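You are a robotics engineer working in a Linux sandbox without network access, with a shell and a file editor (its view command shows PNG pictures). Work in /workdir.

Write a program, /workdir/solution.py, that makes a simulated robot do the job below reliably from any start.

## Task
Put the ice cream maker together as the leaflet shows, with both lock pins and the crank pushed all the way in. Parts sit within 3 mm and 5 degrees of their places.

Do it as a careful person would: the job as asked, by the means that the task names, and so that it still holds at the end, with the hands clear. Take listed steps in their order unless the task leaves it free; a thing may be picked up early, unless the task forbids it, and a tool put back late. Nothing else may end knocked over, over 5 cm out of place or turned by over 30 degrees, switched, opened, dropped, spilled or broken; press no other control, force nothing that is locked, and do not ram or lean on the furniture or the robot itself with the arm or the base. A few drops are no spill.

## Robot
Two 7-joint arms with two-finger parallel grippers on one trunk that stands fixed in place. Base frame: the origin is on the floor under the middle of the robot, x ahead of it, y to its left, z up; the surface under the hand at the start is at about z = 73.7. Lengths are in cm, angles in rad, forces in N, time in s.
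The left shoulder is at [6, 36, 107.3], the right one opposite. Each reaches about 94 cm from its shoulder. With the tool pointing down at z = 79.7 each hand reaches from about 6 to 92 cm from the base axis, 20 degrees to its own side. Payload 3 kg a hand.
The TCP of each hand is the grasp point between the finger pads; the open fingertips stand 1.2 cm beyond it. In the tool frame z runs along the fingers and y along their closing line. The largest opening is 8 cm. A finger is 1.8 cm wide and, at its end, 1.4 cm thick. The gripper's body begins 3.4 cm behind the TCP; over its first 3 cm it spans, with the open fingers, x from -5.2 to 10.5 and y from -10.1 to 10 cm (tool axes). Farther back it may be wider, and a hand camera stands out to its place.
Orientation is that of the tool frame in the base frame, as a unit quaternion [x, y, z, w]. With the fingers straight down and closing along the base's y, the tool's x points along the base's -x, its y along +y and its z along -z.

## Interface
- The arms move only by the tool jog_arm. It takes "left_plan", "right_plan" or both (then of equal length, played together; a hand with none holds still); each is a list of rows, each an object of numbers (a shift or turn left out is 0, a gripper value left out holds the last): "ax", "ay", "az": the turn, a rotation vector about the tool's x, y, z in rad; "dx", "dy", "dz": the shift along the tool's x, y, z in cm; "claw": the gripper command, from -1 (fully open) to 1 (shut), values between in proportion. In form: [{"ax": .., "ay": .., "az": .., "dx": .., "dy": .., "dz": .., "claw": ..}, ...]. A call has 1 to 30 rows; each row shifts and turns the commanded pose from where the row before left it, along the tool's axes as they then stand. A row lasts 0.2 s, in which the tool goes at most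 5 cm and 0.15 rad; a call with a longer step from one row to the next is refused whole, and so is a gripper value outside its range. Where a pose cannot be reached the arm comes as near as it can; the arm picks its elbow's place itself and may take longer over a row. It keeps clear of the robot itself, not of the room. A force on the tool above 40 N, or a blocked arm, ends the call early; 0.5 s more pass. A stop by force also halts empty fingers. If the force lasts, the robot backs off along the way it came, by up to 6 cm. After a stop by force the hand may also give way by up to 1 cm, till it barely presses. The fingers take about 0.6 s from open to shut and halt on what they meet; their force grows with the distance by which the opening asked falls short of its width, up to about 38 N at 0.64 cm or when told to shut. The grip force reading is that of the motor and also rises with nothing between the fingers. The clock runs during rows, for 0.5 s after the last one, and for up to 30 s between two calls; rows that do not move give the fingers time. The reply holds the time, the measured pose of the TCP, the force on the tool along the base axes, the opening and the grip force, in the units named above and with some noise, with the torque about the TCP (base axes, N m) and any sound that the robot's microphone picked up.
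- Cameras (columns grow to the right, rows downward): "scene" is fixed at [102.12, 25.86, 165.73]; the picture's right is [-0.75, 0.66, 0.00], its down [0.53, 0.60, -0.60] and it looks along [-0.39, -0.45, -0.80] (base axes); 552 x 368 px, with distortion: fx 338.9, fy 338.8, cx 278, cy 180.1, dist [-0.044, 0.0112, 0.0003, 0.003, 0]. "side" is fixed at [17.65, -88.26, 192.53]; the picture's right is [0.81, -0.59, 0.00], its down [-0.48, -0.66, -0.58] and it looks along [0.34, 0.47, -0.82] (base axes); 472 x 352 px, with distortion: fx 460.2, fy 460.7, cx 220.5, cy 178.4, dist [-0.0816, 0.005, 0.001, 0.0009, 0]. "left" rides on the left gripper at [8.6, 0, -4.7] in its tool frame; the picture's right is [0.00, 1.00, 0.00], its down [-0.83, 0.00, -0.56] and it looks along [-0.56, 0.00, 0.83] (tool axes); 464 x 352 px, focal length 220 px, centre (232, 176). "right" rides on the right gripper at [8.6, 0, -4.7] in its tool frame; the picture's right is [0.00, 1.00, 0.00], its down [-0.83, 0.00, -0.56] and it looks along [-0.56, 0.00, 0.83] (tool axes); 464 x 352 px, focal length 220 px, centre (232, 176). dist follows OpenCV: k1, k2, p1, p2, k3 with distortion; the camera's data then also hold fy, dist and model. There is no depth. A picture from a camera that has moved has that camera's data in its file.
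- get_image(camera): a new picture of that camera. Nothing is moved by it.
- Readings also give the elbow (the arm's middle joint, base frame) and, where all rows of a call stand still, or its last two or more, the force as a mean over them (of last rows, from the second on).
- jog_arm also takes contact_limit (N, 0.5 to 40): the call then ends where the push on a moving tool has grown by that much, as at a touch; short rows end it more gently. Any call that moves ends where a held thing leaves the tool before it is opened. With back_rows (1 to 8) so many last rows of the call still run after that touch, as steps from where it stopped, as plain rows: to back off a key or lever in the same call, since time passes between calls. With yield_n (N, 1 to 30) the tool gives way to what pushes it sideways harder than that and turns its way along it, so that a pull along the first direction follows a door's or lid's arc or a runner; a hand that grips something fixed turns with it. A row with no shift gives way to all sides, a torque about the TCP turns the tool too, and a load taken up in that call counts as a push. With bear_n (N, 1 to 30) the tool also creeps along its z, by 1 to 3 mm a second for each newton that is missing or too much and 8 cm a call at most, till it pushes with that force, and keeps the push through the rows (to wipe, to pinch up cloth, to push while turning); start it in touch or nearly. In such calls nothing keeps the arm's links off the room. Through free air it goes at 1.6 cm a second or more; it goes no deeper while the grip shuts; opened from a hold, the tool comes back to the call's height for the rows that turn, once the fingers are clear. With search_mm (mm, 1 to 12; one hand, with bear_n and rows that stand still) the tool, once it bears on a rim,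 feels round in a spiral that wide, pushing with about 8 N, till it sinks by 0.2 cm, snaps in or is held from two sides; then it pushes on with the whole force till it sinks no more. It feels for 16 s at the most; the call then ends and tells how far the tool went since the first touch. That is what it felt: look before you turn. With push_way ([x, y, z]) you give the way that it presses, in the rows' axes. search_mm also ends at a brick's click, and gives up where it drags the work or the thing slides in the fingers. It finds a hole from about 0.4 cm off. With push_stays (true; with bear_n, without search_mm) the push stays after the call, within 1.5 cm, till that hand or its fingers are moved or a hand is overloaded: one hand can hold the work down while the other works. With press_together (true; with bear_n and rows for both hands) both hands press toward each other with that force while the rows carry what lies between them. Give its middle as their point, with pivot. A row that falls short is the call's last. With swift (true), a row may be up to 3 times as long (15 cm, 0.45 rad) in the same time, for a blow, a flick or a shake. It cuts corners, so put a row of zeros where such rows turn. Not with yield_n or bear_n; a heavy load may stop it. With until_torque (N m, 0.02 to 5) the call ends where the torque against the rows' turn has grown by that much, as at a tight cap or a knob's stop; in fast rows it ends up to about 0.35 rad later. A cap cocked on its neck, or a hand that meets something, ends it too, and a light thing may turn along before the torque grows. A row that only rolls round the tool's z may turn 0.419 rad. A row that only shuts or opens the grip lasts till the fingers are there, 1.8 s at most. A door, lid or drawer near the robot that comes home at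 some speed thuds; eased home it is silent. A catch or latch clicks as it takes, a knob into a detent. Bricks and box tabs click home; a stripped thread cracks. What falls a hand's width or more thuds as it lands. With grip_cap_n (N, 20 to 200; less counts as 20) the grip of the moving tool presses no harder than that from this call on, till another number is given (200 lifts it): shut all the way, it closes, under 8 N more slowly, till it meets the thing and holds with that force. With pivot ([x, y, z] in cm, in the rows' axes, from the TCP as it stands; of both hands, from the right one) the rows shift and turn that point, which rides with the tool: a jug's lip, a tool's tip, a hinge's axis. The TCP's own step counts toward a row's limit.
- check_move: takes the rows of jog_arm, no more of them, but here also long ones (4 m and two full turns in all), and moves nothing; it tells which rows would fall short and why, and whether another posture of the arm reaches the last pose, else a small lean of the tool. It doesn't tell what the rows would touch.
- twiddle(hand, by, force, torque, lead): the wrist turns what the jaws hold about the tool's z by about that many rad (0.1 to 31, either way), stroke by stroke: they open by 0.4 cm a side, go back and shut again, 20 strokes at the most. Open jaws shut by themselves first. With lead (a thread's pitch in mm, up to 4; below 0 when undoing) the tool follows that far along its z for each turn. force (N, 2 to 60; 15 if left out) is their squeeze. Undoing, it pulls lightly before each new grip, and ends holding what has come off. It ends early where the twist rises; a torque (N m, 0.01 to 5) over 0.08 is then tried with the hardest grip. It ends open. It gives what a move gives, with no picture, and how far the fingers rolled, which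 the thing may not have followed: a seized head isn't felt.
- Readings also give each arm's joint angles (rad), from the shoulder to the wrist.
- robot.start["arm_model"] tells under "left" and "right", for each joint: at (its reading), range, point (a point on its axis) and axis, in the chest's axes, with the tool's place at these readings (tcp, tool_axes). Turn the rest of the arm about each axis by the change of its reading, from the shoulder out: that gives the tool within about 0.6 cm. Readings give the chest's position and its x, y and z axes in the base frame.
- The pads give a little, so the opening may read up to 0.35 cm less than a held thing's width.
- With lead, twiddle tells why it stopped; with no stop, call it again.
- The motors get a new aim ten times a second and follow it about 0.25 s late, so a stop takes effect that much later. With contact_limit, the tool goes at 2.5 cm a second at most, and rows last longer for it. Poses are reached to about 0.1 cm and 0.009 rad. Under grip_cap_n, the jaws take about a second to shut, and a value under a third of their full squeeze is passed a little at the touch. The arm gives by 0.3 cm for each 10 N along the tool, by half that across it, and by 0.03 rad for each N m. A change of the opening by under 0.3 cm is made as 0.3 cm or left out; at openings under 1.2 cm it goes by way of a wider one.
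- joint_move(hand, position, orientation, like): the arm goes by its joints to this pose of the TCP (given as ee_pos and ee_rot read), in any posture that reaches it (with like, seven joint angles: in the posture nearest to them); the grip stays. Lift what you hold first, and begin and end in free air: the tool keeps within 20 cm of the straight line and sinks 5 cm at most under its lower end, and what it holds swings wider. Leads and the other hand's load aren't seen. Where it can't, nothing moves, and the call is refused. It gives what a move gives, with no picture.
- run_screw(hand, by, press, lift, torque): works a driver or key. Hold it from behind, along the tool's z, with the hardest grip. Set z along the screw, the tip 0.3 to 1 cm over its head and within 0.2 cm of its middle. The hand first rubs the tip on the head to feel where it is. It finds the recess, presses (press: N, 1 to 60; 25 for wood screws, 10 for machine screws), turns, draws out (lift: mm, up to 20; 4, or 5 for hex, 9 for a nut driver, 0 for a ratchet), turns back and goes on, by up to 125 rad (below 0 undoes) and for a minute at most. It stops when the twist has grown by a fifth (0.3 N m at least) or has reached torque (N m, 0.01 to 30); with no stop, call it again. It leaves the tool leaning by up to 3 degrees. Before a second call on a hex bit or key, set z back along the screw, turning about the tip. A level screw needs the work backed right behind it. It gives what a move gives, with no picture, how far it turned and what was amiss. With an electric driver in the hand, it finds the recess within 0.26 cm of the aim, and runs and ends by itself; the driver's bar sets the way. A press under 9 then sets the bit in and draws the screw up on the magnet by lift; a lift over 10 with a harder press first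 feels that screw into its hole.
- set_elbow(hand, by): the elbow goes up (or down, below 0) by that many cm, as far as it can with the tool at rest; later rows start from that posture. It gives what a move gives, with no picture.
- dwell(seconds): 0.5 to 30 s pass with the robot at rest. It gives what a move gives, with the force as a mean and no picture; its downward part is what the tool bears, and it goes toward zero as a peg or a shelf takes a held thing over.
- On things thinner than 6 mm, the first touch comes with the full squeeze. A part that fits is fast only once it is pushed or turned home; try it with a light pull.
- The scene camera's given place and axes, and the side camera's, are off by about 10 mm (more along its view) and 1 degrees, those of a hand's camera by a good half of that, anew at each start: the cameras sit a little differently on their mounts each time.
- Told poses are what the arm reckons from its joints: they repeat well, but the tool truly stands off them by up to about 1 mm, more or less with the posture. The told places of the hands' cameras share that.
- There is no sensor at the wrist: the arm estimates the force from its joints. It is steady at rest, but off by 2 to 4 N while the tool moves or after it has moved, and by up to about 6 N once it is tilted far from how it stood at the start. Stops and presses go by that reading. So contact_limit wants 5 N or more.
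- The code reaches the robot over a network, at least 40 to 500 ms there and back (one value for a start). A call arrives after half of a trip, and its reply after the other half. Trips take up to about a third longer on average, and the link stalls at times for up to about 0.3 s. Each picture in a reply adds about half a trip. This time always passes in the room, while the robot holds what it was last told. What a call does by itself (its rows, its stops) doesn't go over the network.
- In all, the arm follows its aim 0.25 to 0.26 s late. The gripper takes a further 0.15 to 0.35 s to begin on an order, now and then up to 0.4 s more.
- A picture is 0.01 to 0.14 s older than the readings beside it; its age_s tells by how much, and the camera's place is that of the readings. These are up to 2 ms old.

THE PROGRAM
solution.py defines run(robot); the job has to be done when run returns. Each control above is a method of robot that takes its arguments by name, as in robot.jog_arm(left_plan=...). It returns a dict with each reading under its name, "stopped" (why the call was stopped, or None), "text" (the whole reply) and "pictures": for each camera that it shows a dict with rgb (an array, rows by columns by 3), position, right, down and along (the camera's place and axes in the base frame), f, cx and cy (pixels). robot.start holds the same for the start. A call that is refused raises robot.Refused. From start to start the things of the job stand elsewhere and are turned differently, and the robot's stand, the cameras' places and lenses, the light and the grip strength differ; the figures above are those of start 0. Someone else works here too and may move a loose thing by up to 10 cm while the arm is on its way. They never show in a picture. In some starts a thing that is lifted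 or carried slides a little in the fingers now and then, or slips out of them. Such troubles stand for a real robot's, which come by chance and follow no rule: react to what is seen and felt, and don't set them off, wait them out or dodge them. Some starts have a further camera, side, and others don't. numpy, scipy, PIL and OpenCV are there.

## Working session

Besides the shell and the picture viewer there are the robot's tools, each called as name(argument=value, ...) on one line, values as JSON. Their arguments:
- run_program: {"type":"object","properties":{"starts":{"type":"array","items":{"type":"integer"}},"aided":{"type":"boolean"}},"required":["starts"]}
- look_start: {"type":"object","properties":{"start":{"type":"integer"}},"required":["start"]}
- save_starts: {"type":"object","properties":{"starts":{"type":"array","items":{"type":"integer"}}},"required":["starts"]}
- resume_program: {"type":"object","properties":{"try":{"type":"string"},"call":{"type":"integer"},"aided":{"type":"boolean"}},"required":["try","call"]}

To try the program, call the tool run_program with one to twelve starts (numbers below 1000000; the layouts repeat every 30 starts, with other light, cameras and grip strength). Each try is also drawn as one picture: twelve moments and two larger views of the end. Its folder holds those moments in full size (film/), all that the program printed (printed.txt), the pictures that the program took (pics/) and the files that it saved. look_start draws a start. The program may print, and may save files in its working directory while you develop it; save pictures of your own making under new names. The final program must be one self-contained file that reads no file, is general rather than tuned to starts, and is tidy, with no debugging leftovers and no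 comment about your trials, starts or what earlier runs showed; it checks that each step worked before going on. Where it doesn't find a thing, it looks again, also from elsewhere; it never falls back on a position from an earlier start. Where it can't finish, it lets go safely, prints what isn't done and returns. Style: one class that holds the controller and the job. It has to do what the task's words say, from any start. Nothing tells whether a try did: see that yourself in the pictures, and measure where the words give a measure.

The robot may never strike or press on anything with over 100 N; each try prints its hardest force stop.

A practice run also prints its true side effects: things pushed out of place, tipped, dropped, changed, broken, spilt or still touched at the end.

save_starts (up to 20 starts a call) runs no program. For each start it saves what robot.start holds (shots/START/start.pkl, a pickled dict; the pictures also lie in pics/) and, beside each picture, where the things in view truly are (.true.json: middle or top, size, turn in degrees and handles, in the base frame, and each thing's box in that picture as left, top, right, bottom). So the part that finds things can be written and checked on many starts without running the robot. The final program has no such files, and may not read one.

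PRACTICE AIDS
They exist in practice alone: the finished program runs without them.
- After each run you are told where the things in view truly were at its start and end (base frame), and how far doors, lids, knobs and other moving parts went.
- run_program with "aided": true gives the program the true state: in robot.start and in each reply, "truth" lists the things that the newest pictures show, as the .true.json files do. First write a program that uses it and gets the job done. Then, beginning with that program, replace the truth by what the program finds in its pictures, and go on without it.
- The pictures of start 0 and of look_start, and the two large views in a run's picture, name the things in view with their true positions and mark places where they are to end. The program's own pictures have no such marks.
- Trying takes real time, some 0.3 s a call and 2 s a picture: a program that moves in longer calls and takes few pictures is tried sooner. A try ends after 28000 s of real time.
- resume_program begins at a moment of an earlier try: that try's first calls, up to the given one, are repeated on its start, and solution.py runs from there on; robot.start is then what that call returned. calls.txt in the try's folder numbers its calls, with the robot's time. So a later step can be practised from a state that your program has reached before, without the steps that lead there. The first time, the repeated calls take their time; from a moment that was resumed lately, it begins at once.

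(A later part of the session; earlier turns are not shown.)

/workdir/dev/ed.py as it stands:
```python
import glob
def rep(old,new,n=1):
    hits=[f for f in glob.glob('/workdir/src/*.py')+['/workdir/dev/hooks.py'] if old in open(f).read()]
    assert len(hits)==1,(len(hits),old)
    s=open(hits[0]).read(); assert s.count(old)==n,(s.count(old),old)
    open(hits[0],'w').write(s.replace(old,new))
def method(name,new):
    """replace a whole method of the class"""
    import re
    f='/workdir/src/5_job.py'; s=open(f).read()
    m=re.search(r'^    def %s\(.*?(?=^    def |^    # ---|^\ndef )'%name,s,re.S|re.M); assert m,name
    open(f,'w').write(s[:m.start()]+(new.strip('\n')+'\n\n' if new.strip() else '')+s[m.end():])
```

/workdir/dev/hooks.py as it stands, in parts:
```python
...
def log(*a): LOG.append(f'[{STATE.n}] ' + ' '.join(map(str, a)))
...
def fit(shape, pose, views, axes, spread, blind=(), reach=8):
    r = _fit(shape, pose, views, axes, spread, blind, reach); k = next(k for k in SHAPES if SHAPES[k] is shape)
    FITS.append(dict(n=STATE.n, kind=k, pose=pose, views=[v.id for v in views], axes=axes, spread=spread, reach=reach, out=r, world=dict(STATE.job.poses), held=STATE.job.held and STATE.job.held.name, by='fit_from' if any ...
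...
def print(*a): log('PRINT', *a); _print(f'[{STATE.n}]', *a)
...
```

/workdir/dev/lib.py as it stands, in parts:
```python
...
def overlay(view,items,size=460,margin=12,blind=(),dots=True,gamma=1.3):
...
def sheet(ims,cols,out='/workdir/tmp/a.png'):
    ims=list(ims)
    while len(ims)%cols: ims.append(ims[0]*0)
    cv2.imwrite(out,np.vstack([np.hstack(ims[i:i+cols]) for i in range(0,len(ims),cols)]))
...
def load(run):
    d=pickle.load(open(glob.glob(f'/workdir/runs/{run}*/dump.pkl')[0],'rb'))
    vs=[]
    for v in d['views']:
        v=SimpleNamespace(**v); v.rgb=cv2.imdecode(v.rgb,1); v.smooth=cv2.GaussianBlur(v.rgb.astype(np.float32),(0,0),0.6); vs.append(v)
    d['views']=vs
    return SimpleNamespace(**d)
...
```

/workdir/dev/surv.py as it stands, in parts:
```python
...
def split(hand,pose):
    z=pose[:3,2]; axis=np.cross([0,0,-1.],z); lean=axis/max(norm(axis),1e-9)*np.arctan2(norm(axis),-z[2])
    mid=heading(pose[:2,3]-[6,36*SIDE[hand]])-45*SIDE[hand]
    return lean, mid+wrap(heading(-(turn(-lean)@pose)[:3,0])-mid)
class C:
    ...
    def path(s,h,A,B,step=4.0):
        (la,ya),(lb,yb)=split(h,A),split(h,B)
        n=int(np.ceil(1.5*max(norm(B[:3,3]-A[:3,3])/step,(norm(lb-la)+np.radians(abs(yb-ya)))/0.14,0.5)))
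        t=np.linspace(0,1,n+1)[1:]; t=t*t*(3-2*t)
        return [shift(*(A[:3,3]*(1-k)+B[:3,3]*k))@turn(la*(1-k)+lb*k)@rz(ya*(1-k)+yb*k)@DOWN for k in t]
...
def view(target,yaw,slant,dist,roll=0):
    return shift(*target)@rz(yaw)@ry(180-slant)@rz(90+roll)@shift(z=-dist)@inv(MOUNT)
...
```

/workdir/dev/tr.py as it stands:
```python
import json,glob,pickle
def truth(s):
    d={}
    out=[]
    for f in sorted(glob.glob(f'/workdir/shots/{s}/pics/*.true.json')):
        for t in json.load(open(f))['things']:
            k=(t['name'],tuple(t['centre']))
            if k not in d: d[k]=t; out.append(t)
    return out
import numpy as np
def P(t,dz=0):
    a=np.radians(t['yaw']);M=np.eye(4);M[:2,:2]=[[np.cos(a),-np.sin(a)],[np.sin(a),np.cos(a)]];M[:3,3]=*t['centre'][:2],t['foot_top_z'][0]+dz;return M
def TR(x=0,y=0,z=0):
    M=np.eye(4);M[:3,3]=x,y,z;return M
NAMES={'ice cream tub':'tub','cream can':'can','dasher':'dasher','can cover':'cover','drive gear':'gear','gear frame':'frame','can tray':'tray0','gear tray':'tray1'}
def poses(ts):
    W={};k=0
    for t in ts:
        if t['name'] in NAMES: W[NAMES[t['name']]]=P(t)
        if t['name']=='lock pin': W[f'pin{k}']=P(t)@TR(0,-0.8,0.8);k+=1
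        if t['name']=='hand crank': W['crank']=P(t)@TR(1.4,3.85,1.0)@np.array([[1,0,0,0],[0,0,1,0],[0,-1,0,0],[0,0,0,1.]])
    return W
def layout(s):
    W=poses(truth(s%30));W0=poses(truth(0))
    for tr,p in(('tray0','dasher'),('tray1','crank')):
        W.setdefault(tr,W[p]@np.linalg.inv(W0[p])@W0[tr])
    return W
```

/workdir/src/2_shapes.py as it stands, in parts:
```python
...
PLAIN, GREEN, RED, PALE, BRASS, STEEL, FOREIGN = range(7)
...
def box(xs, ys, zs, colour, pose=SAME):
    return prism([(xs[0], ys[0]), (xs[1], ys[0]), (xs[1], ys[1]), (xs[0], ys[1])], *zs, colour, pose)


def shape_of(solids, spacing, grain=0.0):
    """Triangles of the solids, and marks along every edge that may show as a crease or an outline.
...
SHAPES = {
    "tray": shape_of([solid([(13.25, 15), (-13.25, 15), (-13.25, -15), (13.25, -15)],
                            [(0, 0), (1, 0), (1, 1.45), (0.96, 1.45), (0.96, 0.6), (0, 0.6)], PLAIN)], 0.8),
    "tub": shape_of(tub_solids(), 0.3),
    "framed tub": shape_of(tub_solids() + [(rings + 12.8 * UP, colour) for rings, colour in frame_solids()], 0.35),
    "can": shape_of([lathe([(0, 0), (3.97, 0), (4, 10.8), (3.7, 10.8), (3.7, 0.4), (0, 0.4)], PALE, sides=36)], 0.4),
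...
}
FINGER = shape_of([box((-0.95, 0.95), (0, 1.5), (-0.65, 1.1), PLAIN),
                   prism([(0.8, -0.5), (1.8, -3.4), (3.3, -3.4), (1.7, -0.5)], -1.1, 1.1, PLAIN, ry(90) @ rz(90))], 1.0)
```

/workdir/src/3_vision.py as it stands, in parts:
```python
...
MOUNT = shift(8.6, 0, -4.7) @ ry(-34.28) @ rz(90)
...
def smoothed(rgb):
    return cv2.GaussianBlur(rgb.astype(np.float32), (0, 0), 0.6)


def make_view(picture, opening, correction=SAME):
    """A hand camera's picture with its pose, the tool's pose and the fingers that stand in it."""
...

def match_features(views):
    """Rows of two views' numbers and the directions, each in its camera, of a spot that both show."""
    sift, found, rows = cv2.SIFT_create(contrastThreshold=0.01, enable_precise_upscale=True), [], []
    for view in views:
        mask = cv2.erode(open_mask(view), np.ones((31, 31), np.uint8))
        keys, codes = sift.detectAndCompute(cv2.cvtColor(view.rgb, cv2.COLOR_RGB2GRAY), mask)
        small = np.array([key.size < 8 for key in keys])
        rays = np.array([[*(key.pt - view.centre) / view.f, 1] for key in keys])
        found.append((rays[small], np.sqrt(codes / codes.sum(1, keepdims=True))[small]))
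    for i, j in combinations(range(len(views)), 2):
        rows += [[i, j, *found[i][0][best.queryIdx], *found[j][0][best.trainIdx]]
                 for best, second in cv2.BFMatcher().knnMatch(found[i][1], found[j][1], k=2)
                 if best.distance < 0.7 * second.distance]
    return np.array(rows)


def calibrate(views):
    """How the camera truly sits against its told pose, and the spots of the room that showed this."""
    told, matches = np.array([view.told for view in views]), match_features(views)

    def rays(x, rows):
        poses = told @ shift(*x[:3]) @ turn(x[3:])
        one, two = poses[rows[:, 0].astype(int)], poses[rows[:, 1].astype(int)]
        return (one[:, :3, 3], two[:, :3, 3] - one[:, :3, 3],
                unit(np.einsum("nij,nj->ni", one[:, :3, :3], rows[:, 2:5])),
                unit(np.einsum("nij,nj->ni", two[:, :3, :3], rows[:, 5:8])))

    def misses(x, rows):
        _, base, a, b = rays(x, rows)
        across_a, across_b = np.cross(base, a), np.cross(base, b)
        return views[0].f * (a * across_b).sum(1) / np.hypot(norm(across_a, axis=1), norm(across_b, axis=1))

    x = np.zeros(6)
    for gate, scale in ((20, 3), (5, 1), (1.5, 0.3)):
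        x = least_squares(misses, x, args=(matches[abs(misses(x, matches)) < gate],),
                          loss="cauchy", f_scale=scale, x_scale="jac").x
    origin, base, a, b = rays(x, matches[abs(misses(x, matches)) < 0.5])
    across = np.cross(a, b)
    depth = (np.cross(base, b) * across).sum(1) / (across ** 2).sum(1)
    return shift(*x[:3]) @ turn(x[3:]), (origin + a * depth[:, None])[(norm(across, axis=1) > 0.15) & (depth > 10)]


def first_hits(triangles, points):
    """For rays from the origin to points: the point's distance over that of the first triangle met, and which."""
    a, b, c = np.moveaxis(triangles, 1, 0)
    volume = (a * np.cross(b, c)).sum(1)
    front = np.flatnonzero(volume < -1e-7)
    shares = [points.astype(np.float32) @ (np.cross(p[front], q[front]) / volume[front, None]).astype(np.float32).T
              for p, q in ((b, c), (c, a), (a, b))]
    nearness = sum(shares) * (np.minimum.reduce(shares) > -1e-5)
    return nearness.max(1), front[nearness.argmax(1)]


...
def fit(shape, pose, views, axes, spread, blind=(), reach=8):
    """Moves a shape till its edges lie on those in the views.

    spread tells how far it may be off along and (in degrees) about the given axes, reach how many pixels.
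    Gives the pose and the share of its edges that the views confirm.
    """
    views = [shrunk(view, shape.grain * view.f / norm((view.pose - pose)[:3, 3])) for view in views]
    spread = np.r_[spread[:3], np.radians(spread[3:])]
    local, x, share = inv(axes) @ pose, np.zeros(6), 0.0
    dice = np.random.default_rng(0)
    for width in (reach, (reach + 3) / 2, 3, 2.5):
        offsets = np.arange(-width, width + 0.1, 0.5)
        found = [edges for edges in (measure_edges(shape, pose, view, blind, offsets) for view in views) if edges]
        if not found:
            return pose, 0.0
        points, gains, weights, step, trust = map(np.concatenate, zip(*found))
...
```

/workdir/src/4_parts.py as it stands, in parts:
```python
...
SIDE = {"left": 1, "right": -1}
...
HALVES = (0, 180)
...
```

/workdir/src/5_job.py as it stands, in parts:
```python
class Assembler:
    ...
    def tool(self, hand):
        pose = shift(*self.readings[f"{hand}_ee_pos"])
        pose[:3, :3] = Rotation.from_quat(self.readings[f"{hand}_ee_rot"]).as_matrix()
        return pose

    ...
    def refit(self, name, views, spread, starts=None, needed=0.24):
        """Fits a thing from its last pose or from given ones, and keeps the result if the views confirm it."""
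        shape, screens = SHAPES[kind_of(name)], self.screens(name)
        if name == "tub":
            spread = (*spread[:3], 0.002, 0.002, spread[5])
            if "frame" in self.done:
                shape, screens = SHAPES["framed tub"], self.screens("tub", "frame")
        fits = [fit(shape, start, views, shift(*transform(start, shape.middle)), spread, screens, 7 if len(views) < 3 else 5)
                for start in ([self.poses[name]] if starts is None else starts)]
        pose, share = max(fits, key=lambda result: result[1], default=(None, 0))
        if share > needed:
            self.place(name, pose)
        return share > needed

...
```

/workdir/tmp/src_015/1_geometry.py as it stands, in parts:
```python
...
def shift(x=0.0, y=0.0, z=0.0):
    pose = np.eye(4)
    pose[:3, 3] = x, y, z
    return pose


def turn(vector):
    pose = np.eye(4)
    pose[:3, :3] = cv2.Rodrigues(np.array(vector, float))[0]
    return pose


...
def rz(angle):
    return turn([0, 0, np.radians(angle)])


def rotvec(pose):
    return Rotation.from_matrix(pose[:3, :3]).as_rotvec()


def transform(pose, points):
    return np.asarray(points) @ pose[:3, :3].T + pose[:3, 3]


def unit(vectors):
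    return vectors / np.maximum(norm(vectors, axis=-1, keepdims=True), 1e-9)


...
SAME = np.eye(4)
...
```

View /workdir/tmp/a.png

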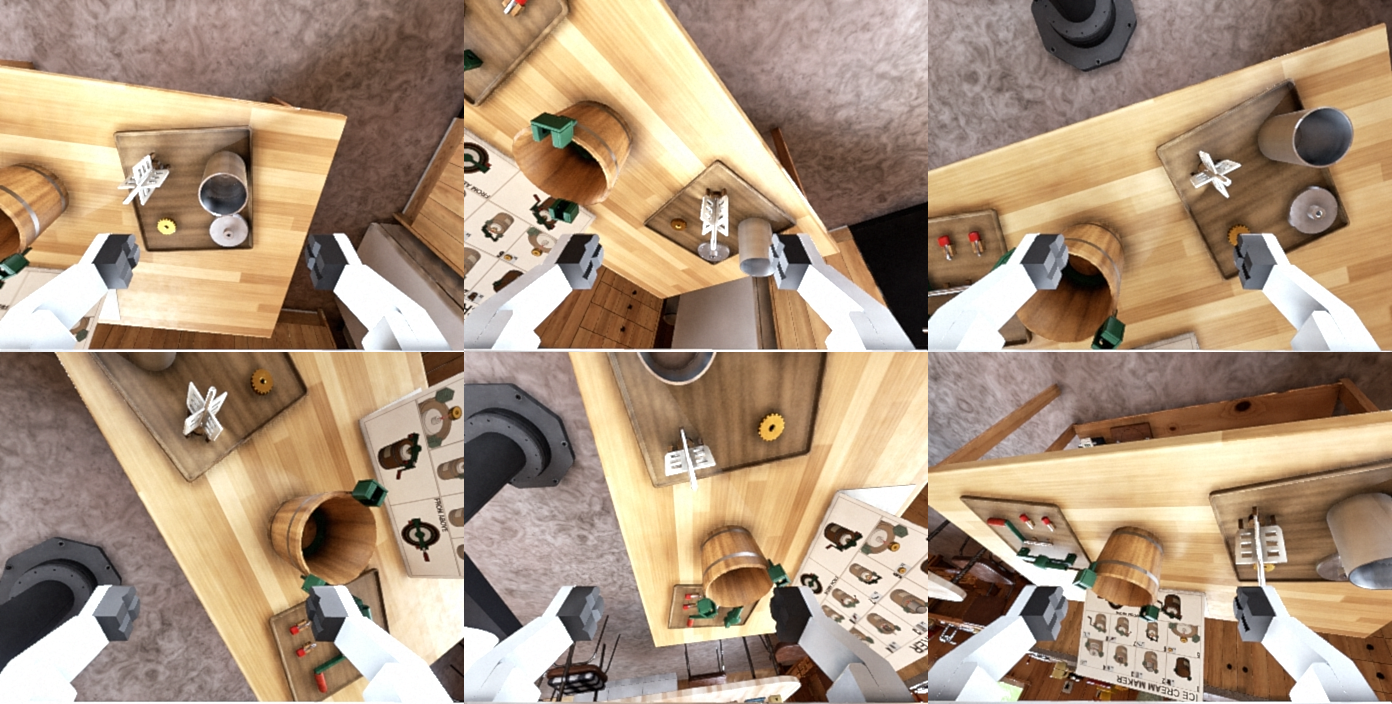

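```bash
cd /workdir/dev; export OMP_NUM_THREADS=1; cat > pads.py <<'E'
from lib import *
O=pickle.load(open('/workdir/tmp/mounts.pkl','rb'))
x,y0,y1,z0,z1=map(float,sys.argv[1:6])
PADS=SHAPES['pads']=shape_of([box((-x,x),(y0,y1),(z0,z1),PLAIN,rz(a)) for a in HALVES],0.15)
D=[];ims=[];R=[]
for k,o in O.items():
    vs=[SimpleNamespace(rgb=im,smooth=smoothed(im),pose=o['M'],f=220,centre=np.array([231.5,175.5]),blind=np.zeros((0,3,3))) for im in o['ims']]
    p,s=max((fit(PADS,shift(z=z),vs,SAME,(0.3,0.3,0.3,0,0,0)) for z in (-0.6,0,0.6)),key=lambda r:r[1])
    D.append([*(p[:3,3]-o['e']),s,k[1]=='left']); R.append([*p[:3,3]])
    if len(ims)<6 and k[0].startswith(('017','016_start186')):
        v=vs[0]; v.rgb=np.mean(o['ims'],0).astype('u1'); SHAPES['one']=shape_of([box((-x,x),(y0,y1),(z0,z1),PLAIN)],0.15); ims.append(overlay(v,[('one',p)],gamma=1.6))
D=np.array(D); R=np.array(R)
for h in (1,0): d=D[D[:,4]==h]; print('vs truth',d.mean(0),d.std(0),abs(d[:,:3]-d[:,:3].mean(0)).max(0),d[:,3].min(),'vs epi',np.median(R[D[:,4]==h],0))
sheet(ims,3)
E
python3 pads.py 0.88 4.05 4.95 -0.6 1.15; grep -ho '"f": [0-9.]*' ../runs/01[67]*/pics/000_left.json | sort | uniq -c
```

```text
     11 "f": 220.4/workdir/src/3_vision.py:189: RuntimeWarning: invalid value encountered in divide
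  prior, change = x / spread, np.zeros(6)
Traceback (most recent call last):
  File "/workdir/dev/pads.py", line 8, in <module>
    p,s=max((fit(PADS,shift(z=z),vs,SAME,(0.3,0.3,0.3,0,0,0)) for z in (-0.6,0,0.6)),key=lambda r:r[1])
        ~~~^^^^^^^^^^^^^^^^^^^^^^^^^^^^^^^^^^^^^^^^^^^^^^^^^^^^^^^^^^^^^^^^^^^^^^^^^^^^^^^^^^^^^^^^^^^^
  File "/workdir/dev/pads.py", line 8, in <genexpr>
    p,s=max((fit(PADS,shift(z=z),vs,SAME,(0.3,0.3,0.3,0,0,0)) for z in (-0.6,0,0.6)),key=lambda r:r[1])
             ~~~^^^^^^^^^^^^^^^^^^^^^^^^^^^^^^^^^^^^^^^^^^^^^
  File "/workdir/src/3_vision.py", line 180, in fit
    found = [edges for edges in (measure_edges(shape, pose, view, blind, offsets) for view in views) if edges]
                                ^^^^^^^^^^^^^^^^^^^^^^^^^^^^^^^^^^^^^^^^^^^^^^^^^^^^^^^^^^^^^^^^^^^^
  File "/workdir/src/3_vision.py", line 180, in <genexpr>
    found = [edges for edges in (measure_edges(shape, pose, view, blind, offsets) for view in views) if edges]
                                 ~~~~~~~~~~~~~^^^^^^^^^^^^^^^^^^^^^^^^^^^^^^^^^^^
  File "/workdir/src/3_vision.py", line 142, in measure_edges
    points, tangents, sides, weights = visible_marks(shape, pose, view.pose[:3, 3], np.concatenate([view.blind, *blind]))
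                                       ~~~~~~~~~~~~~^^^^^^^^^^^^^^^^^^^^^^^^^^^^^^^^^^^^^^^^^^^^^^^^^^^^^^^^^^^^^^^^^^^^^
  File "/workdir/src/3_vision.py", line 128, in visible_marks
    kept = kept[(first_hits(triangles, points[kept])[0] - 1) * distance[kept] < 0.05]
                 ~~~~~~~~~~^^^^^^^^^^^^^^^^^^^^^^^^^
  File "/workdir/src/3_vision.py", line 116, in first_hits
    return nearness.max(1), front[nearness.argmax(1)]
           ~~~~~~~~~~~~^^^
ValueError: zero-size array to reduction operation maximum which has no identity
```

View /workdir/tmp/a.png

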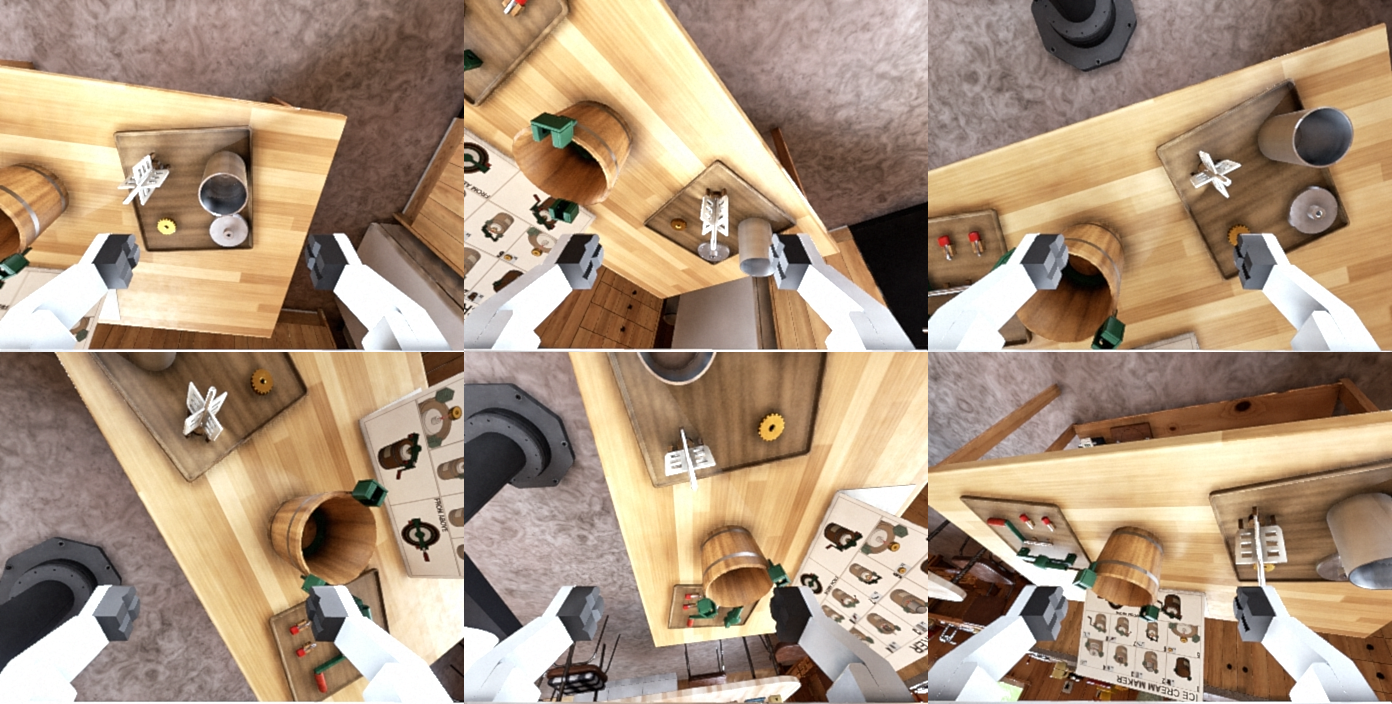

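```bash
cd /workdir/dev; export OMP_NUM_THREADS=1; python3 - <<'E'
from ed import *
rep("spread = np.r_[spread[:3], np.radians(spread[3:])]","spread = np.r_[spread[:3], np.radians(spread[3:])] + 1e-6")
rep("(*spread[:3], 0.002, 0.002, spread[5])","(*spread[:3], 0, 0, spread[5])")
E
sed -i 's/f=220,/f=220.4,/' pads.py; python3 pads.py 0.88 4.05 4.95 -0.6 1.15
```

```text
vs truth [-0.15 -0.01  0.18  0.48  1.  ] [0.07 0.04 0.07 0.03 0.  ] [0.25 0.09 0.22] 0.3454590331600846 vs epi [-0.14 -0.01  0.16]
vs truth [-0.09 -0.01  0.02  0.49  0.  ] [0.05 0.04 0.05 0.02 0.  ] [0.09 0.1  0.11] 0.42958731938877787 vs epi [-0.11 -0.02  0.06]
```

View /workdir/tmp/a.png

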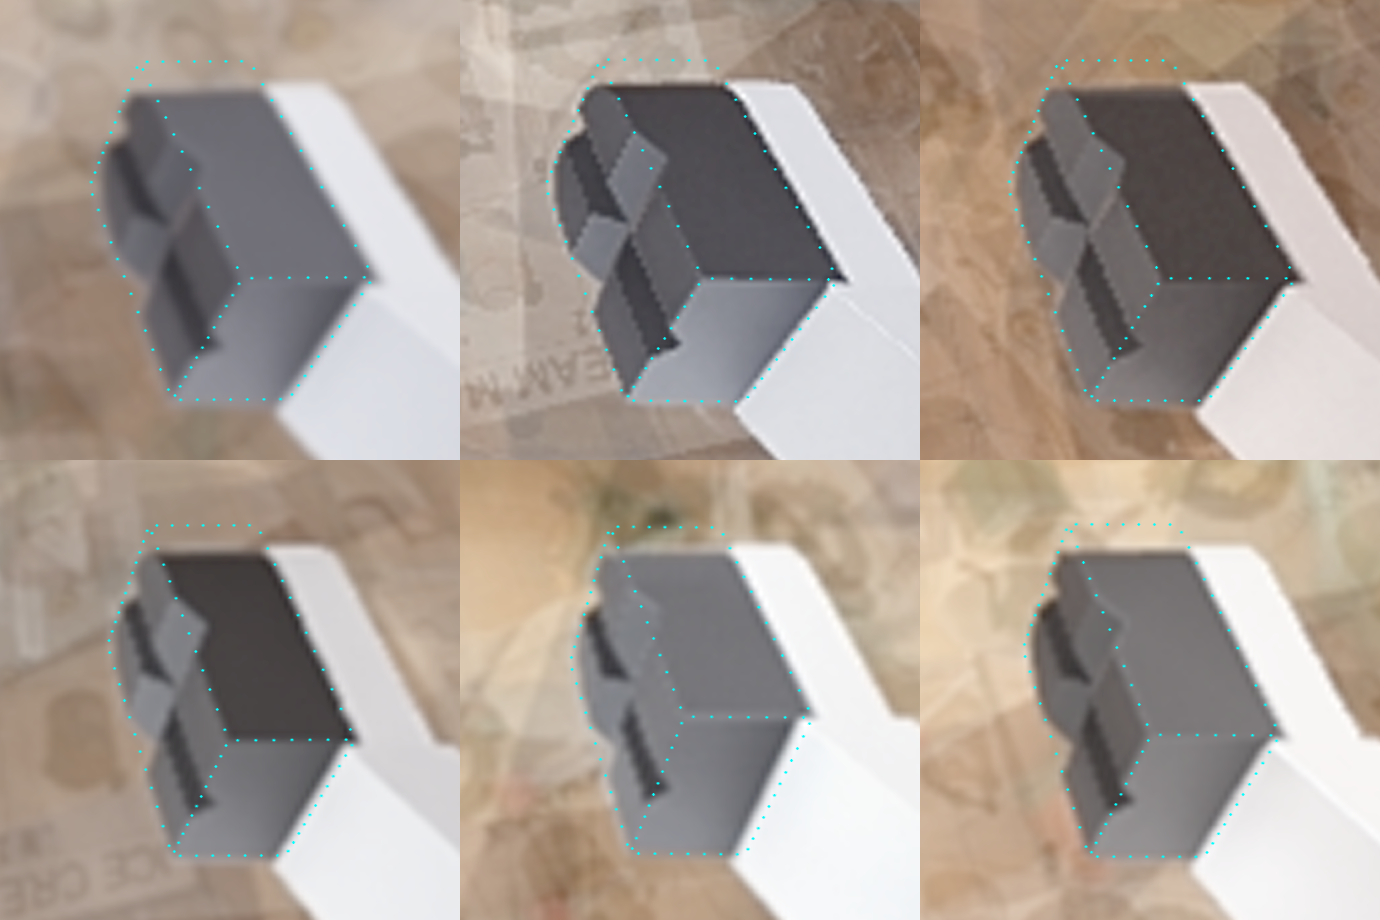

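```bash
cd /workdir/dev; export OMP_NUM_THREADS=1; python3 pads.py 0.87 4.0 4.88 -0.57 0.96 & python3 pads.py 0.87 4.0 4.86 -0.58 0.98; wait
```

```text
vs truth [-0.1  -0.01  0.12  0.49  1.  ] [0.06 0.04 0.06 0.03 0.  ] [0.27 0.09 0.22] 0.4387833927487509 vs epi [-0.09 -0.01  0.09]
vs truth [-0.04 -0.01 -0.05  0.5   0.  ] [0.05 0.04 0.05 0.03 0.  ] [0.15 0.1  0.13] 0.43737912480866326 vs epi [-0.05 -0.02 -0.01]
vs truth [-0.09 -0.01  0.12  0.5   1.  ] [0.06 0.04 0.06 0.03 0.  ] [0.23 0.1  0.24] 0.46894062216120047 vs epi [-0.08 -0.01  0.09]
vs truth [-0.02 -0.01 -0.06  0.52  0.  ] [0.05 0.04 0.05 0.03 0.  ] [0.13 0.1  0.12] 0.4623358329775353 vs epi [-0.02 -0.02 -0.02]
```

```bash
cd /workdir/dev; export OMP_NUM_THREADS=1; python3 - <<'E'
from ed import *
import re
f='/workdir/src/3_vision.py'; s=open(f).read()
a=s.index('def match_features'); b=s.index('def first_hits'); c=s.index('def calibrate')
mf=s[a:c]
s=s[:a]+s[b:]+'\n\n'+mf+'''def find_tcp(views, correction):
    """Where the camera has the point midway between the wide open pads."""
    mount = MOUNT @ correction
    views = [SimpleNamespace(**dict(vars(view), pose=mount, blind=view.blind[:0])) for view in views]
    fits = [fit(PADS, shift(z=z), views, SAME, (0.3, 0.3, 0.3, 0, 0, 0)) for z in np.arange(-1.2, 1.3, 0.6)]
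    return transform(inv(mount), max(fits, key=lambda result: result[1])[0][:3, 3])


def calibrate(views):
    """How the camera truly sits against its told pose, and the spots of the room that showed this."""
    told, matches = np.array([view.told for view in views]), match_features(views)

    def rays(correction, rows):
        one, two = (told @ correction)[rows[:, :2].astype(int).T]
        return (one[:, :3, 3], two[:, :3, 3] - one[:, :3, 3],
                unit(np.einsum("nij,nj->ni", one[:, :3, :3], rows[:, 2:5])),
                unit(np.einsum("nij,nj->ni", two[:, :3, :3], rows[:, 5:8])))

    def misses(correction, rows):
        _, base, a, b = rays(correction, rows)
        across_a, across_b = np.cross(base, a), np.cross(base, b)
        return views[0].f * (a * across_b).sum(1) / np.hypot(norm(across_a, axis=1), norm(across_b, axis=1))

    def solve(model, x):
        for gate, scale in ((20, 3), (5, 1), (2, 0.5)):
            rows = matches[abs(misses(model(x), matches)) < gate]
            x = least_squares(lambda y: misses(model(y), rows), x, loss="cauchy", f_scale=scale, x_scale="jac").x
        return model(x)

    tcp = find_tcp(views, solve(lambda x: shift(*x[:3]) @ turn(x[3:]), np.zeros(6)))
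    correction = solve(lambda x: shift(*inv(MOUNT)[:3, 3]) @ turn(x) @ shift(*-tcp), np.zeros(3))
    origin, base, a, b = rays(correction, matches[abs(misses(correction, matches)) < 0.6])
    across = np.cross(a, b)
    depth = (np.cross(base, b) * across).sum(1) / (across ** 2).sum(1)
    return correction, (origin + a * depth[:, None])[(norm(across, axis=1) > 0.15) & (depth > 10)]
'''
open(f,'w').write(s)
rep('''FINGER = shape_of(''','''PADS = shape_of([box((-0.87, 0.87), (4, 4.85), (-0.57, 0.99), PLAIN, rz(side)) for side in (0, 180)], 0.15)
FINGER = shape_of(''')
E
cat > /tmp/t.py <<'E'
import sys; sys.path.insert(0,'/workdir/dev')
from lib import *
O=pickle.load(open('/workdir/tmp/mounts.pkl','rb'))
D=[]
for k,o in O.items():
    if k[1]!=sys.argv[1]: continue
    vs=[make_view(dict(rgb=im,position=T[:3,3],right=T[:3,0],down=T[:3,1],along=T[:3,2],f=220.4,cx=232,cy=176),8) for im,T in zip(o['ims'],o['told'])]
    C,sp=calibrate(vs); M=MOUNT@C
    pt=np.array([0,0,10.]); e=transform(M@inv(o['M']),pt)-pt+o['e']
    D.append([*e,*np.degrees(rotvec(M@inv(o['M'])))])
    if abs(e).max()>0.22 or '197' in k[0]: print(k,np.array(D[-1]),len(sp))
D=np.array(D); print(sys.argv[1],D.mean(0),D.std(0))
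E
python3 /tmp/t.py left & python3 /tmp/t.py right; wait
```

```text
right [ 0.03  0.01  0.07  0.01 -0.03  0.01] [0.05 0.04 0.05 0.01 0.03 0.01]
('017_start197', 'left') [ 0.3   0.08  0.12 -0.06 -0.38  0.08] 378
left [ 0.09  0.01 -0.11  0.   -0.04  0.  ] [0.05 0.04 0.06 0.03 0.07 0.02]
```

```bash
cd /workdir/dev; export OMP_NUM_THREADS=1; cat > /tmp/t.py <<'E'
import sys; sys.path.insert(0,'/workdir/dev')
from lib import *
O=pickle.load(open('/workdir/tmp/mounts.pkl','rb'))
for k in (('017_start197','left'),('016_start184','left')):
    o=O[k]
    vs=[make_view(dict(rgb=im,position=T[:3,3],right=T[:3,0],down=T[:3,1],along=T[:3,2],f=220.4,cx=232,cy=176),8) for im,T in zip(o['ims'],o['told'])]
    C,_=calibrate(vs); told=np.array(o['told']); m=match_features(vs)
    def misses(poses,rows,s=1):
        one,two=poses[rows[:,0].astype(int)],poses[rows[:,1].astype(int)]
        base=two[:,:3,3]-one[:,:3,3]; a=unit(np.einsum("nij,nj->ni",one[:,:3,:3],rows[:,2:5]*[s,s,1])); b=unit(np.einsum("nij,nj->ni",two[:,:3,:3],rows[:,5:8]*[s,s,1]))
        A,B=np.cross(base,a),np.cross(base,b); return 220*(a*B).sum(1)/np.hypot(norm(A,axis=1),norm(B,axis=1))
    r=m[abs(misses(told@C,m))<2]; print(k,len(r),np.median(abs(misses(told@C,r))))
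    def go(n,f,name):
        R=least_squares(f,np.zeros(n),loss='cauchy',f_scale=0.4,x_scale='jac'); print('  ',name,np.median(abs(R.fun)).round(3),R.x[3:]*[*[1]*(n-6),*[57]*3] if n>5 else R.x[3:]*100)
    go(4,lambda x:misses(told@C@turn(x[:3]),r,1+x[3]),'f')
    for i in range(7):
        def f(x):
            P=told@C@turn(x[:3]); P[i]=P[i]@turn(x[3:]); return misses(P,r)
        go(6,f,f'view{i}')
E
python3 /tmp/t.py; for f in ../runs/017_start197/pics/00[1-7]_left.json; do grep -o '"age_s": [0-9.]*' $f; done
```

```text
('017_start197', 'left') 1021 0.30745200907127174
   f 0.256 [0.6]
   view0 0.206 [-0.22 -0.06 -0.27]
   view1 0.262 [ 0.18  0.07 -0.05]
   view2 0.271 [-0.03 -0.28  0.1 ]
   view3 0.29 [-0.05 -0.27 -0.11]
   view4 0.232 [-0.01  0.28  0.31]
   view5 0.275 [ 0.    0.33 -0.21]
   view6 0.207 [ 0.15 -0.24  0.02]
('016_start184', 'left') 1544 0.0996084362740792
   f 0.096 [-0.13]
   view0 0.098 [ 0.    0.03 -0.  ]
   view1 0.096 [ 0.02 -0.03  0.01]
   view2 0.094 [0.02 0.03 0.02]
   view3 0.097 [ 0.03 -0.   -0.04]
   view4 0.099 [ 0.02  0.01 -0.05]
   view5 0.097 [-0.04 -0.07  0.01]
   view6 0.089 [-0.04 -0.02  0.01]
"age_s": 0.092
"age_s": 0.098
```

```bash
cd /workdir/dev; export OMP_NUM_THREADS=1; cat > /tmp/t.py <<'E'
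import sys,re; sys.path.insert(0,'/workdir/dev')
from lib import *
for run in ('017_start197','016_start184','017_start200'):
    d=load(run); L={int(m[1]):np.array(m[2].split(),float) for m in re.finditer(r'^\[(\d+)\] +\. [lr] .*? t [\d.]+ \[(.*?)\]',open(f'/workdir/runs/{run}/log.txt').read(),re.M)}
    print(run,np.array([norm(v.tool[:3,3]-L[int(v.name)-1]) for v in d.views[:30]]))
    print([json.load(open(f)).get('age_s') for f in sorted(glob.glob(f'/workdir/runs/{run}/pics/*t.json'))[2:18]])
E
python3 /tmp/t.py; cat ../runs/017_start197/pics/00[1-4]_left.json | head -c 900
```

```text
017_start197 [0.41 0.39 0.45 0.42 0.43 0.41 0.44 0.08 0.07 0.07 0.1  0.11 0.07 0.11 0.43 0.43 0.42 0.44 0.42 0.41 0.41 0.45 0.42 0.42 0.39 0.43 0.41 0.42 0.41 0.37]
[0.092, 0.098, 0.109, 0.11, 0.094, 0.118, 0.111, 0.107, 0.102, 0.094, 0.095, 0.112, 0.099, 0.093, 0.093, 0.103]
016_start184 [0.08 0.04 0.03 0.08 0.04 0.05 0.08 0.06 0.06 0.1  0.1  0.09 0.08 0.07 0.07 0.05 0.05 0.06 0.07 0.05 0.07 0.1  0.06 0.08 0.08 0.08 0.06 0.06 0.04 0.05]
[0.112, 0.095, 0.117, 0.115, 0.117, 0.089, 0.091, 0.095, 0.098, 0.093, 0.091, 0.107, 0.098, 0.107, 0.105, 0.115]
017_start200 [0.06 0.09 0.05 0.04 0.04 0.06 0.08 0.13 0.08 0.06 0.06 0.04 0.07 0.08 0.07 0.07 0.06 0.08 0.07 0.08 0.05 0.05 0.06 0.04 0.06 0.09 0.08 0.07 0.03 0.09]
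[0.098, 0.094, 0.107, 0.083, 0.111, 0.102, 0.086, 0.087, 0.096, 0.108, 0.085, 0.081, 0.081, 0.109, 0.094, 0.112]
{"position": [46.83, 42.87, 115.52], "right": [-0.26, 0.9656, -0.0004], "down": [0.8748, 0.2357, 0.4234], "along": [0.4089, 0.1098, -0.9059], "f": 220.4, "cx": 232.0, "cy": 176.0, "age_s": 0.092}
```

```bash
cd /workdir/dev; export OMP_NUM_THREADS=1; cat > /tmp/t.py <<'E'
import sys,re; sys.path.insert(0,'/workdir/dev')
from lib import *
for run in ('017_start197',):
    d=load(run); L={int(m[1]):np.array(m[2].split(),float) for m in re.finditer(r'^\[(\d+)\] +\. [lr] .*? t [\d.]+ \[(.*?)\]',open(f'/workdir/runs/{run}/log.txt').read(),re.M)}
    for v in d.views[:24]: e=v.tool[:3,3]-L[int(v.name)-1]; print(v.name,e,e@v.tool[:3,:3])
for s in sorted(glob.glob('/workdir/shots/*/start.pkl')):
    st=pickle.load(open(s,'rb')); out=[]
    for h in SIDE:
        T=shift(*st[h+'_ee_pos']); T[:3,:3]=Rotation.from_quat(st[h+'_ee_rot']).as_matrix()
        v=make_view(st['pictures'][h],8); D=inv(T)@v.tool; out+=[*D[:3,3],*np.degrees(rotvec(D))]
    if abs(np.array(out)).max()>0.15: print(s,np.array(out))
E
python3 /tmp/t.py; cat ../runs/017_start197/pics/000_left.json;  cat ../runs/016_start184/pics/000_left.json; ls ../runs/017_start197/ ../shots
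```

```text
3 [-0.37 -0.13 -0.12] [ 0.37 -0.03  0.18]
5 [-0.17 -0.26 -0.23] [0.33 0.03 0.2 ]
7 [-0.45  0.05 -0.03] [ 0.4  -0.03  0.21]
9 [ 0.15  0.39 -0.01] [0.36 0.01 0.2 ]
11 [-0.04  0.36 -0.23] [ 0.38 -0.02  0.18]
13 [-0.3  -0.01 -0.29] [0.36 0.01 0.19]
15 [-0.31  0.25 -0.19] [0.39 0.02 0.19]
18 [-0.04  0.04 -0.06] [0.04 0.03 0.07]
20 [-0.01 -0.03 -0.06] [-0.01 -0.03  0.06]
22 [-0.03 -0.04 -0.04] [ 0.02 -0.03  0.06]
24 [ 0.03 -0.06 -0.07] [0.03 0.01 0.1 ]
26 [ 0.01  0.02 -0.1 ] [-0.01  0.    0.11]
28 [ 0.01  0.02 -0.07] [0.01 0.01 0.07]
30 [ 0.03 -0.04 -0.1 ] [-0.   -0.03  0.11]
35 [-0.3  -0.23 -0.2 ] [0.38 0.02 0.2 ]
37 [-0.29 -0.25 -0.2 ] [0.38 0.   0.2 ]
44 [-0.26  0.3  -0.13] [ 0.37 -0.01  0.2 ]
46 [-0.42 -0.01 -0.13] [ 0.39 -0.01  0.2 ]
50 [-0.31  0.22 -0.18] [ 0.38 -0.    0.18]
52 [-0.31  0.21 -0.17] [ 0.37 -0.01  0.17]
60 [-0.25  0.3  -0.14] [ 0.36 -0.    0.2 ]
62 [-0.42  0.   -0.15] [0.39 0.   0.21]
66 [-0.31  0.22 -0.19] [ 0.38 -0.02  0.19]
68 [-0.3   0.22 -0.19] [ 0.38 -0.01  0.19]
/workdir/shots/12/start.pkl [ 0.03  0.   -0.01  0.01  0.16  0.03 -0.01 -0.04  0.05  0.06  0.15  0.02]
/workdir/shots/13/start.pkl [-0.15 -0.01  0.3   0.15  0.13 -0.   -0.06 -0.02  0.21  0.16  0.1   0.03]
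/workdir/shots/15/start.pkl [ 0.03  0.01  0.01 -0.13  0.12  0.04  0.02  0.02  0.07 -0.11  0.16 -0.03]
/workdir/shots/23/start.pkl [ 0.05  0.02 -0.03  0.1   0.16  0.01 -0.02 -0.03  0.08  0.07  0.13  0.02]
/workdir/shots/24/start.pkl [ 0.04  0.   -0.03  0.16  0.02  0.03 -0.01 -0.05  0.09  0.14 -0.03  0.02]
/workdir/shots/4/start.pkl [ 0.05  0.01 -0.02 -0.05  0.19  0.04 -0.   -0.03  0.12  0.01  0.09 -0.08]
/workdir/shots/5/start.pkl [ 0.06 -0.02 -0.03  0.02  0.19  0.08  0.03 -0.02  0.09  0.04  0.19  0.12]
{"position": [44.04, 27.35, 114.45], "right": [0.0052, 1.0, 0.0036], "down": [0.8275, -0.0063, 0.5614], "along": [0.5613, 0.0, -0.8275], "f": 220.4, "cx": 232.0, "cy": 176.0, "age_s": 0.111}{"position": [23.46, 68.9, 107.67], "right": [0.0004, 1.0, -0.0013], "down": [0.8265, 0.0003, 0.563], "along": [0.563, -0.0013, -0.8265], "f": 220.4, "cx": 232.0, "cy": 176.0, "age_s": 0.087}../runs/017_start197/:
calls.txt
dump.pkl
film
film.png
log.txt
pics
printed.txt
solution.py

../shots:
0
1
10
11
12
13
14
15
16
17
18
19
2
20
21
22
23
24
25
26
27
28
29
3
4
5
6
7
8
9
```

save_starts(starts=[197])

```text
shots/197: start.pkl, pics/000_scene.true.json, pics/000_right.true.json, pics/000_left.true.json, pics/000_side.true.json
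```

```bash
cd /workdir && ls && ls src dev runs | head -150 && wc -l src/*
```

```text
dev
pics
runs
shots
solution.py
src
start0
tmp
dev:
ba.py
base0.py
base1.py
build.sh
cam.py
dims.py
dims2.py
ed.py
exp1.py
exp2.py
exp3.py
geartest.py
geo.py
heldpin.py
hooks.py
lg.sh
lib.py
map.py
miss.py
mont.py
mounts.py
pads.py
plan.py
shares.py
show.py
slides.py
surv.py
tr.py
tubtest.py

runs:
003_start14
004_start0
005_start0
006_start0
006_start23
007_start29
008_start29
009_start29
010_start29
011_start0
011_start121
011_start122
011_start125
011_start134
011_start138
011_start140
011_start147
012_start126
012_start149
012_start152
012_start155
013_start149
014_start126
014_start149
014_start151
014_start152
014_start153
014_start154
014_start155
014_start157
014_start158
014_start159
014_start160
014_start162
015_start180
015_start181
015_start182
015_start183
015_start184
015_start185
015_start186
015_start187
015_start188
015_start189
016_start181
016_start182
016_start183
016_start184
016_start185
016_start186
016_start188
016_start200
017_start183
017_start197
017_start200

src:
1_geometry.py
2_shapes.py
3_vision.py
4_parts.py
5_job.py
   74 src/1_geometry.py
  121 src/2_shapes.py
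  268 src/3_vision.py
  122 src/4_parts.py
  746 src/5_job.py
 1331 total
```

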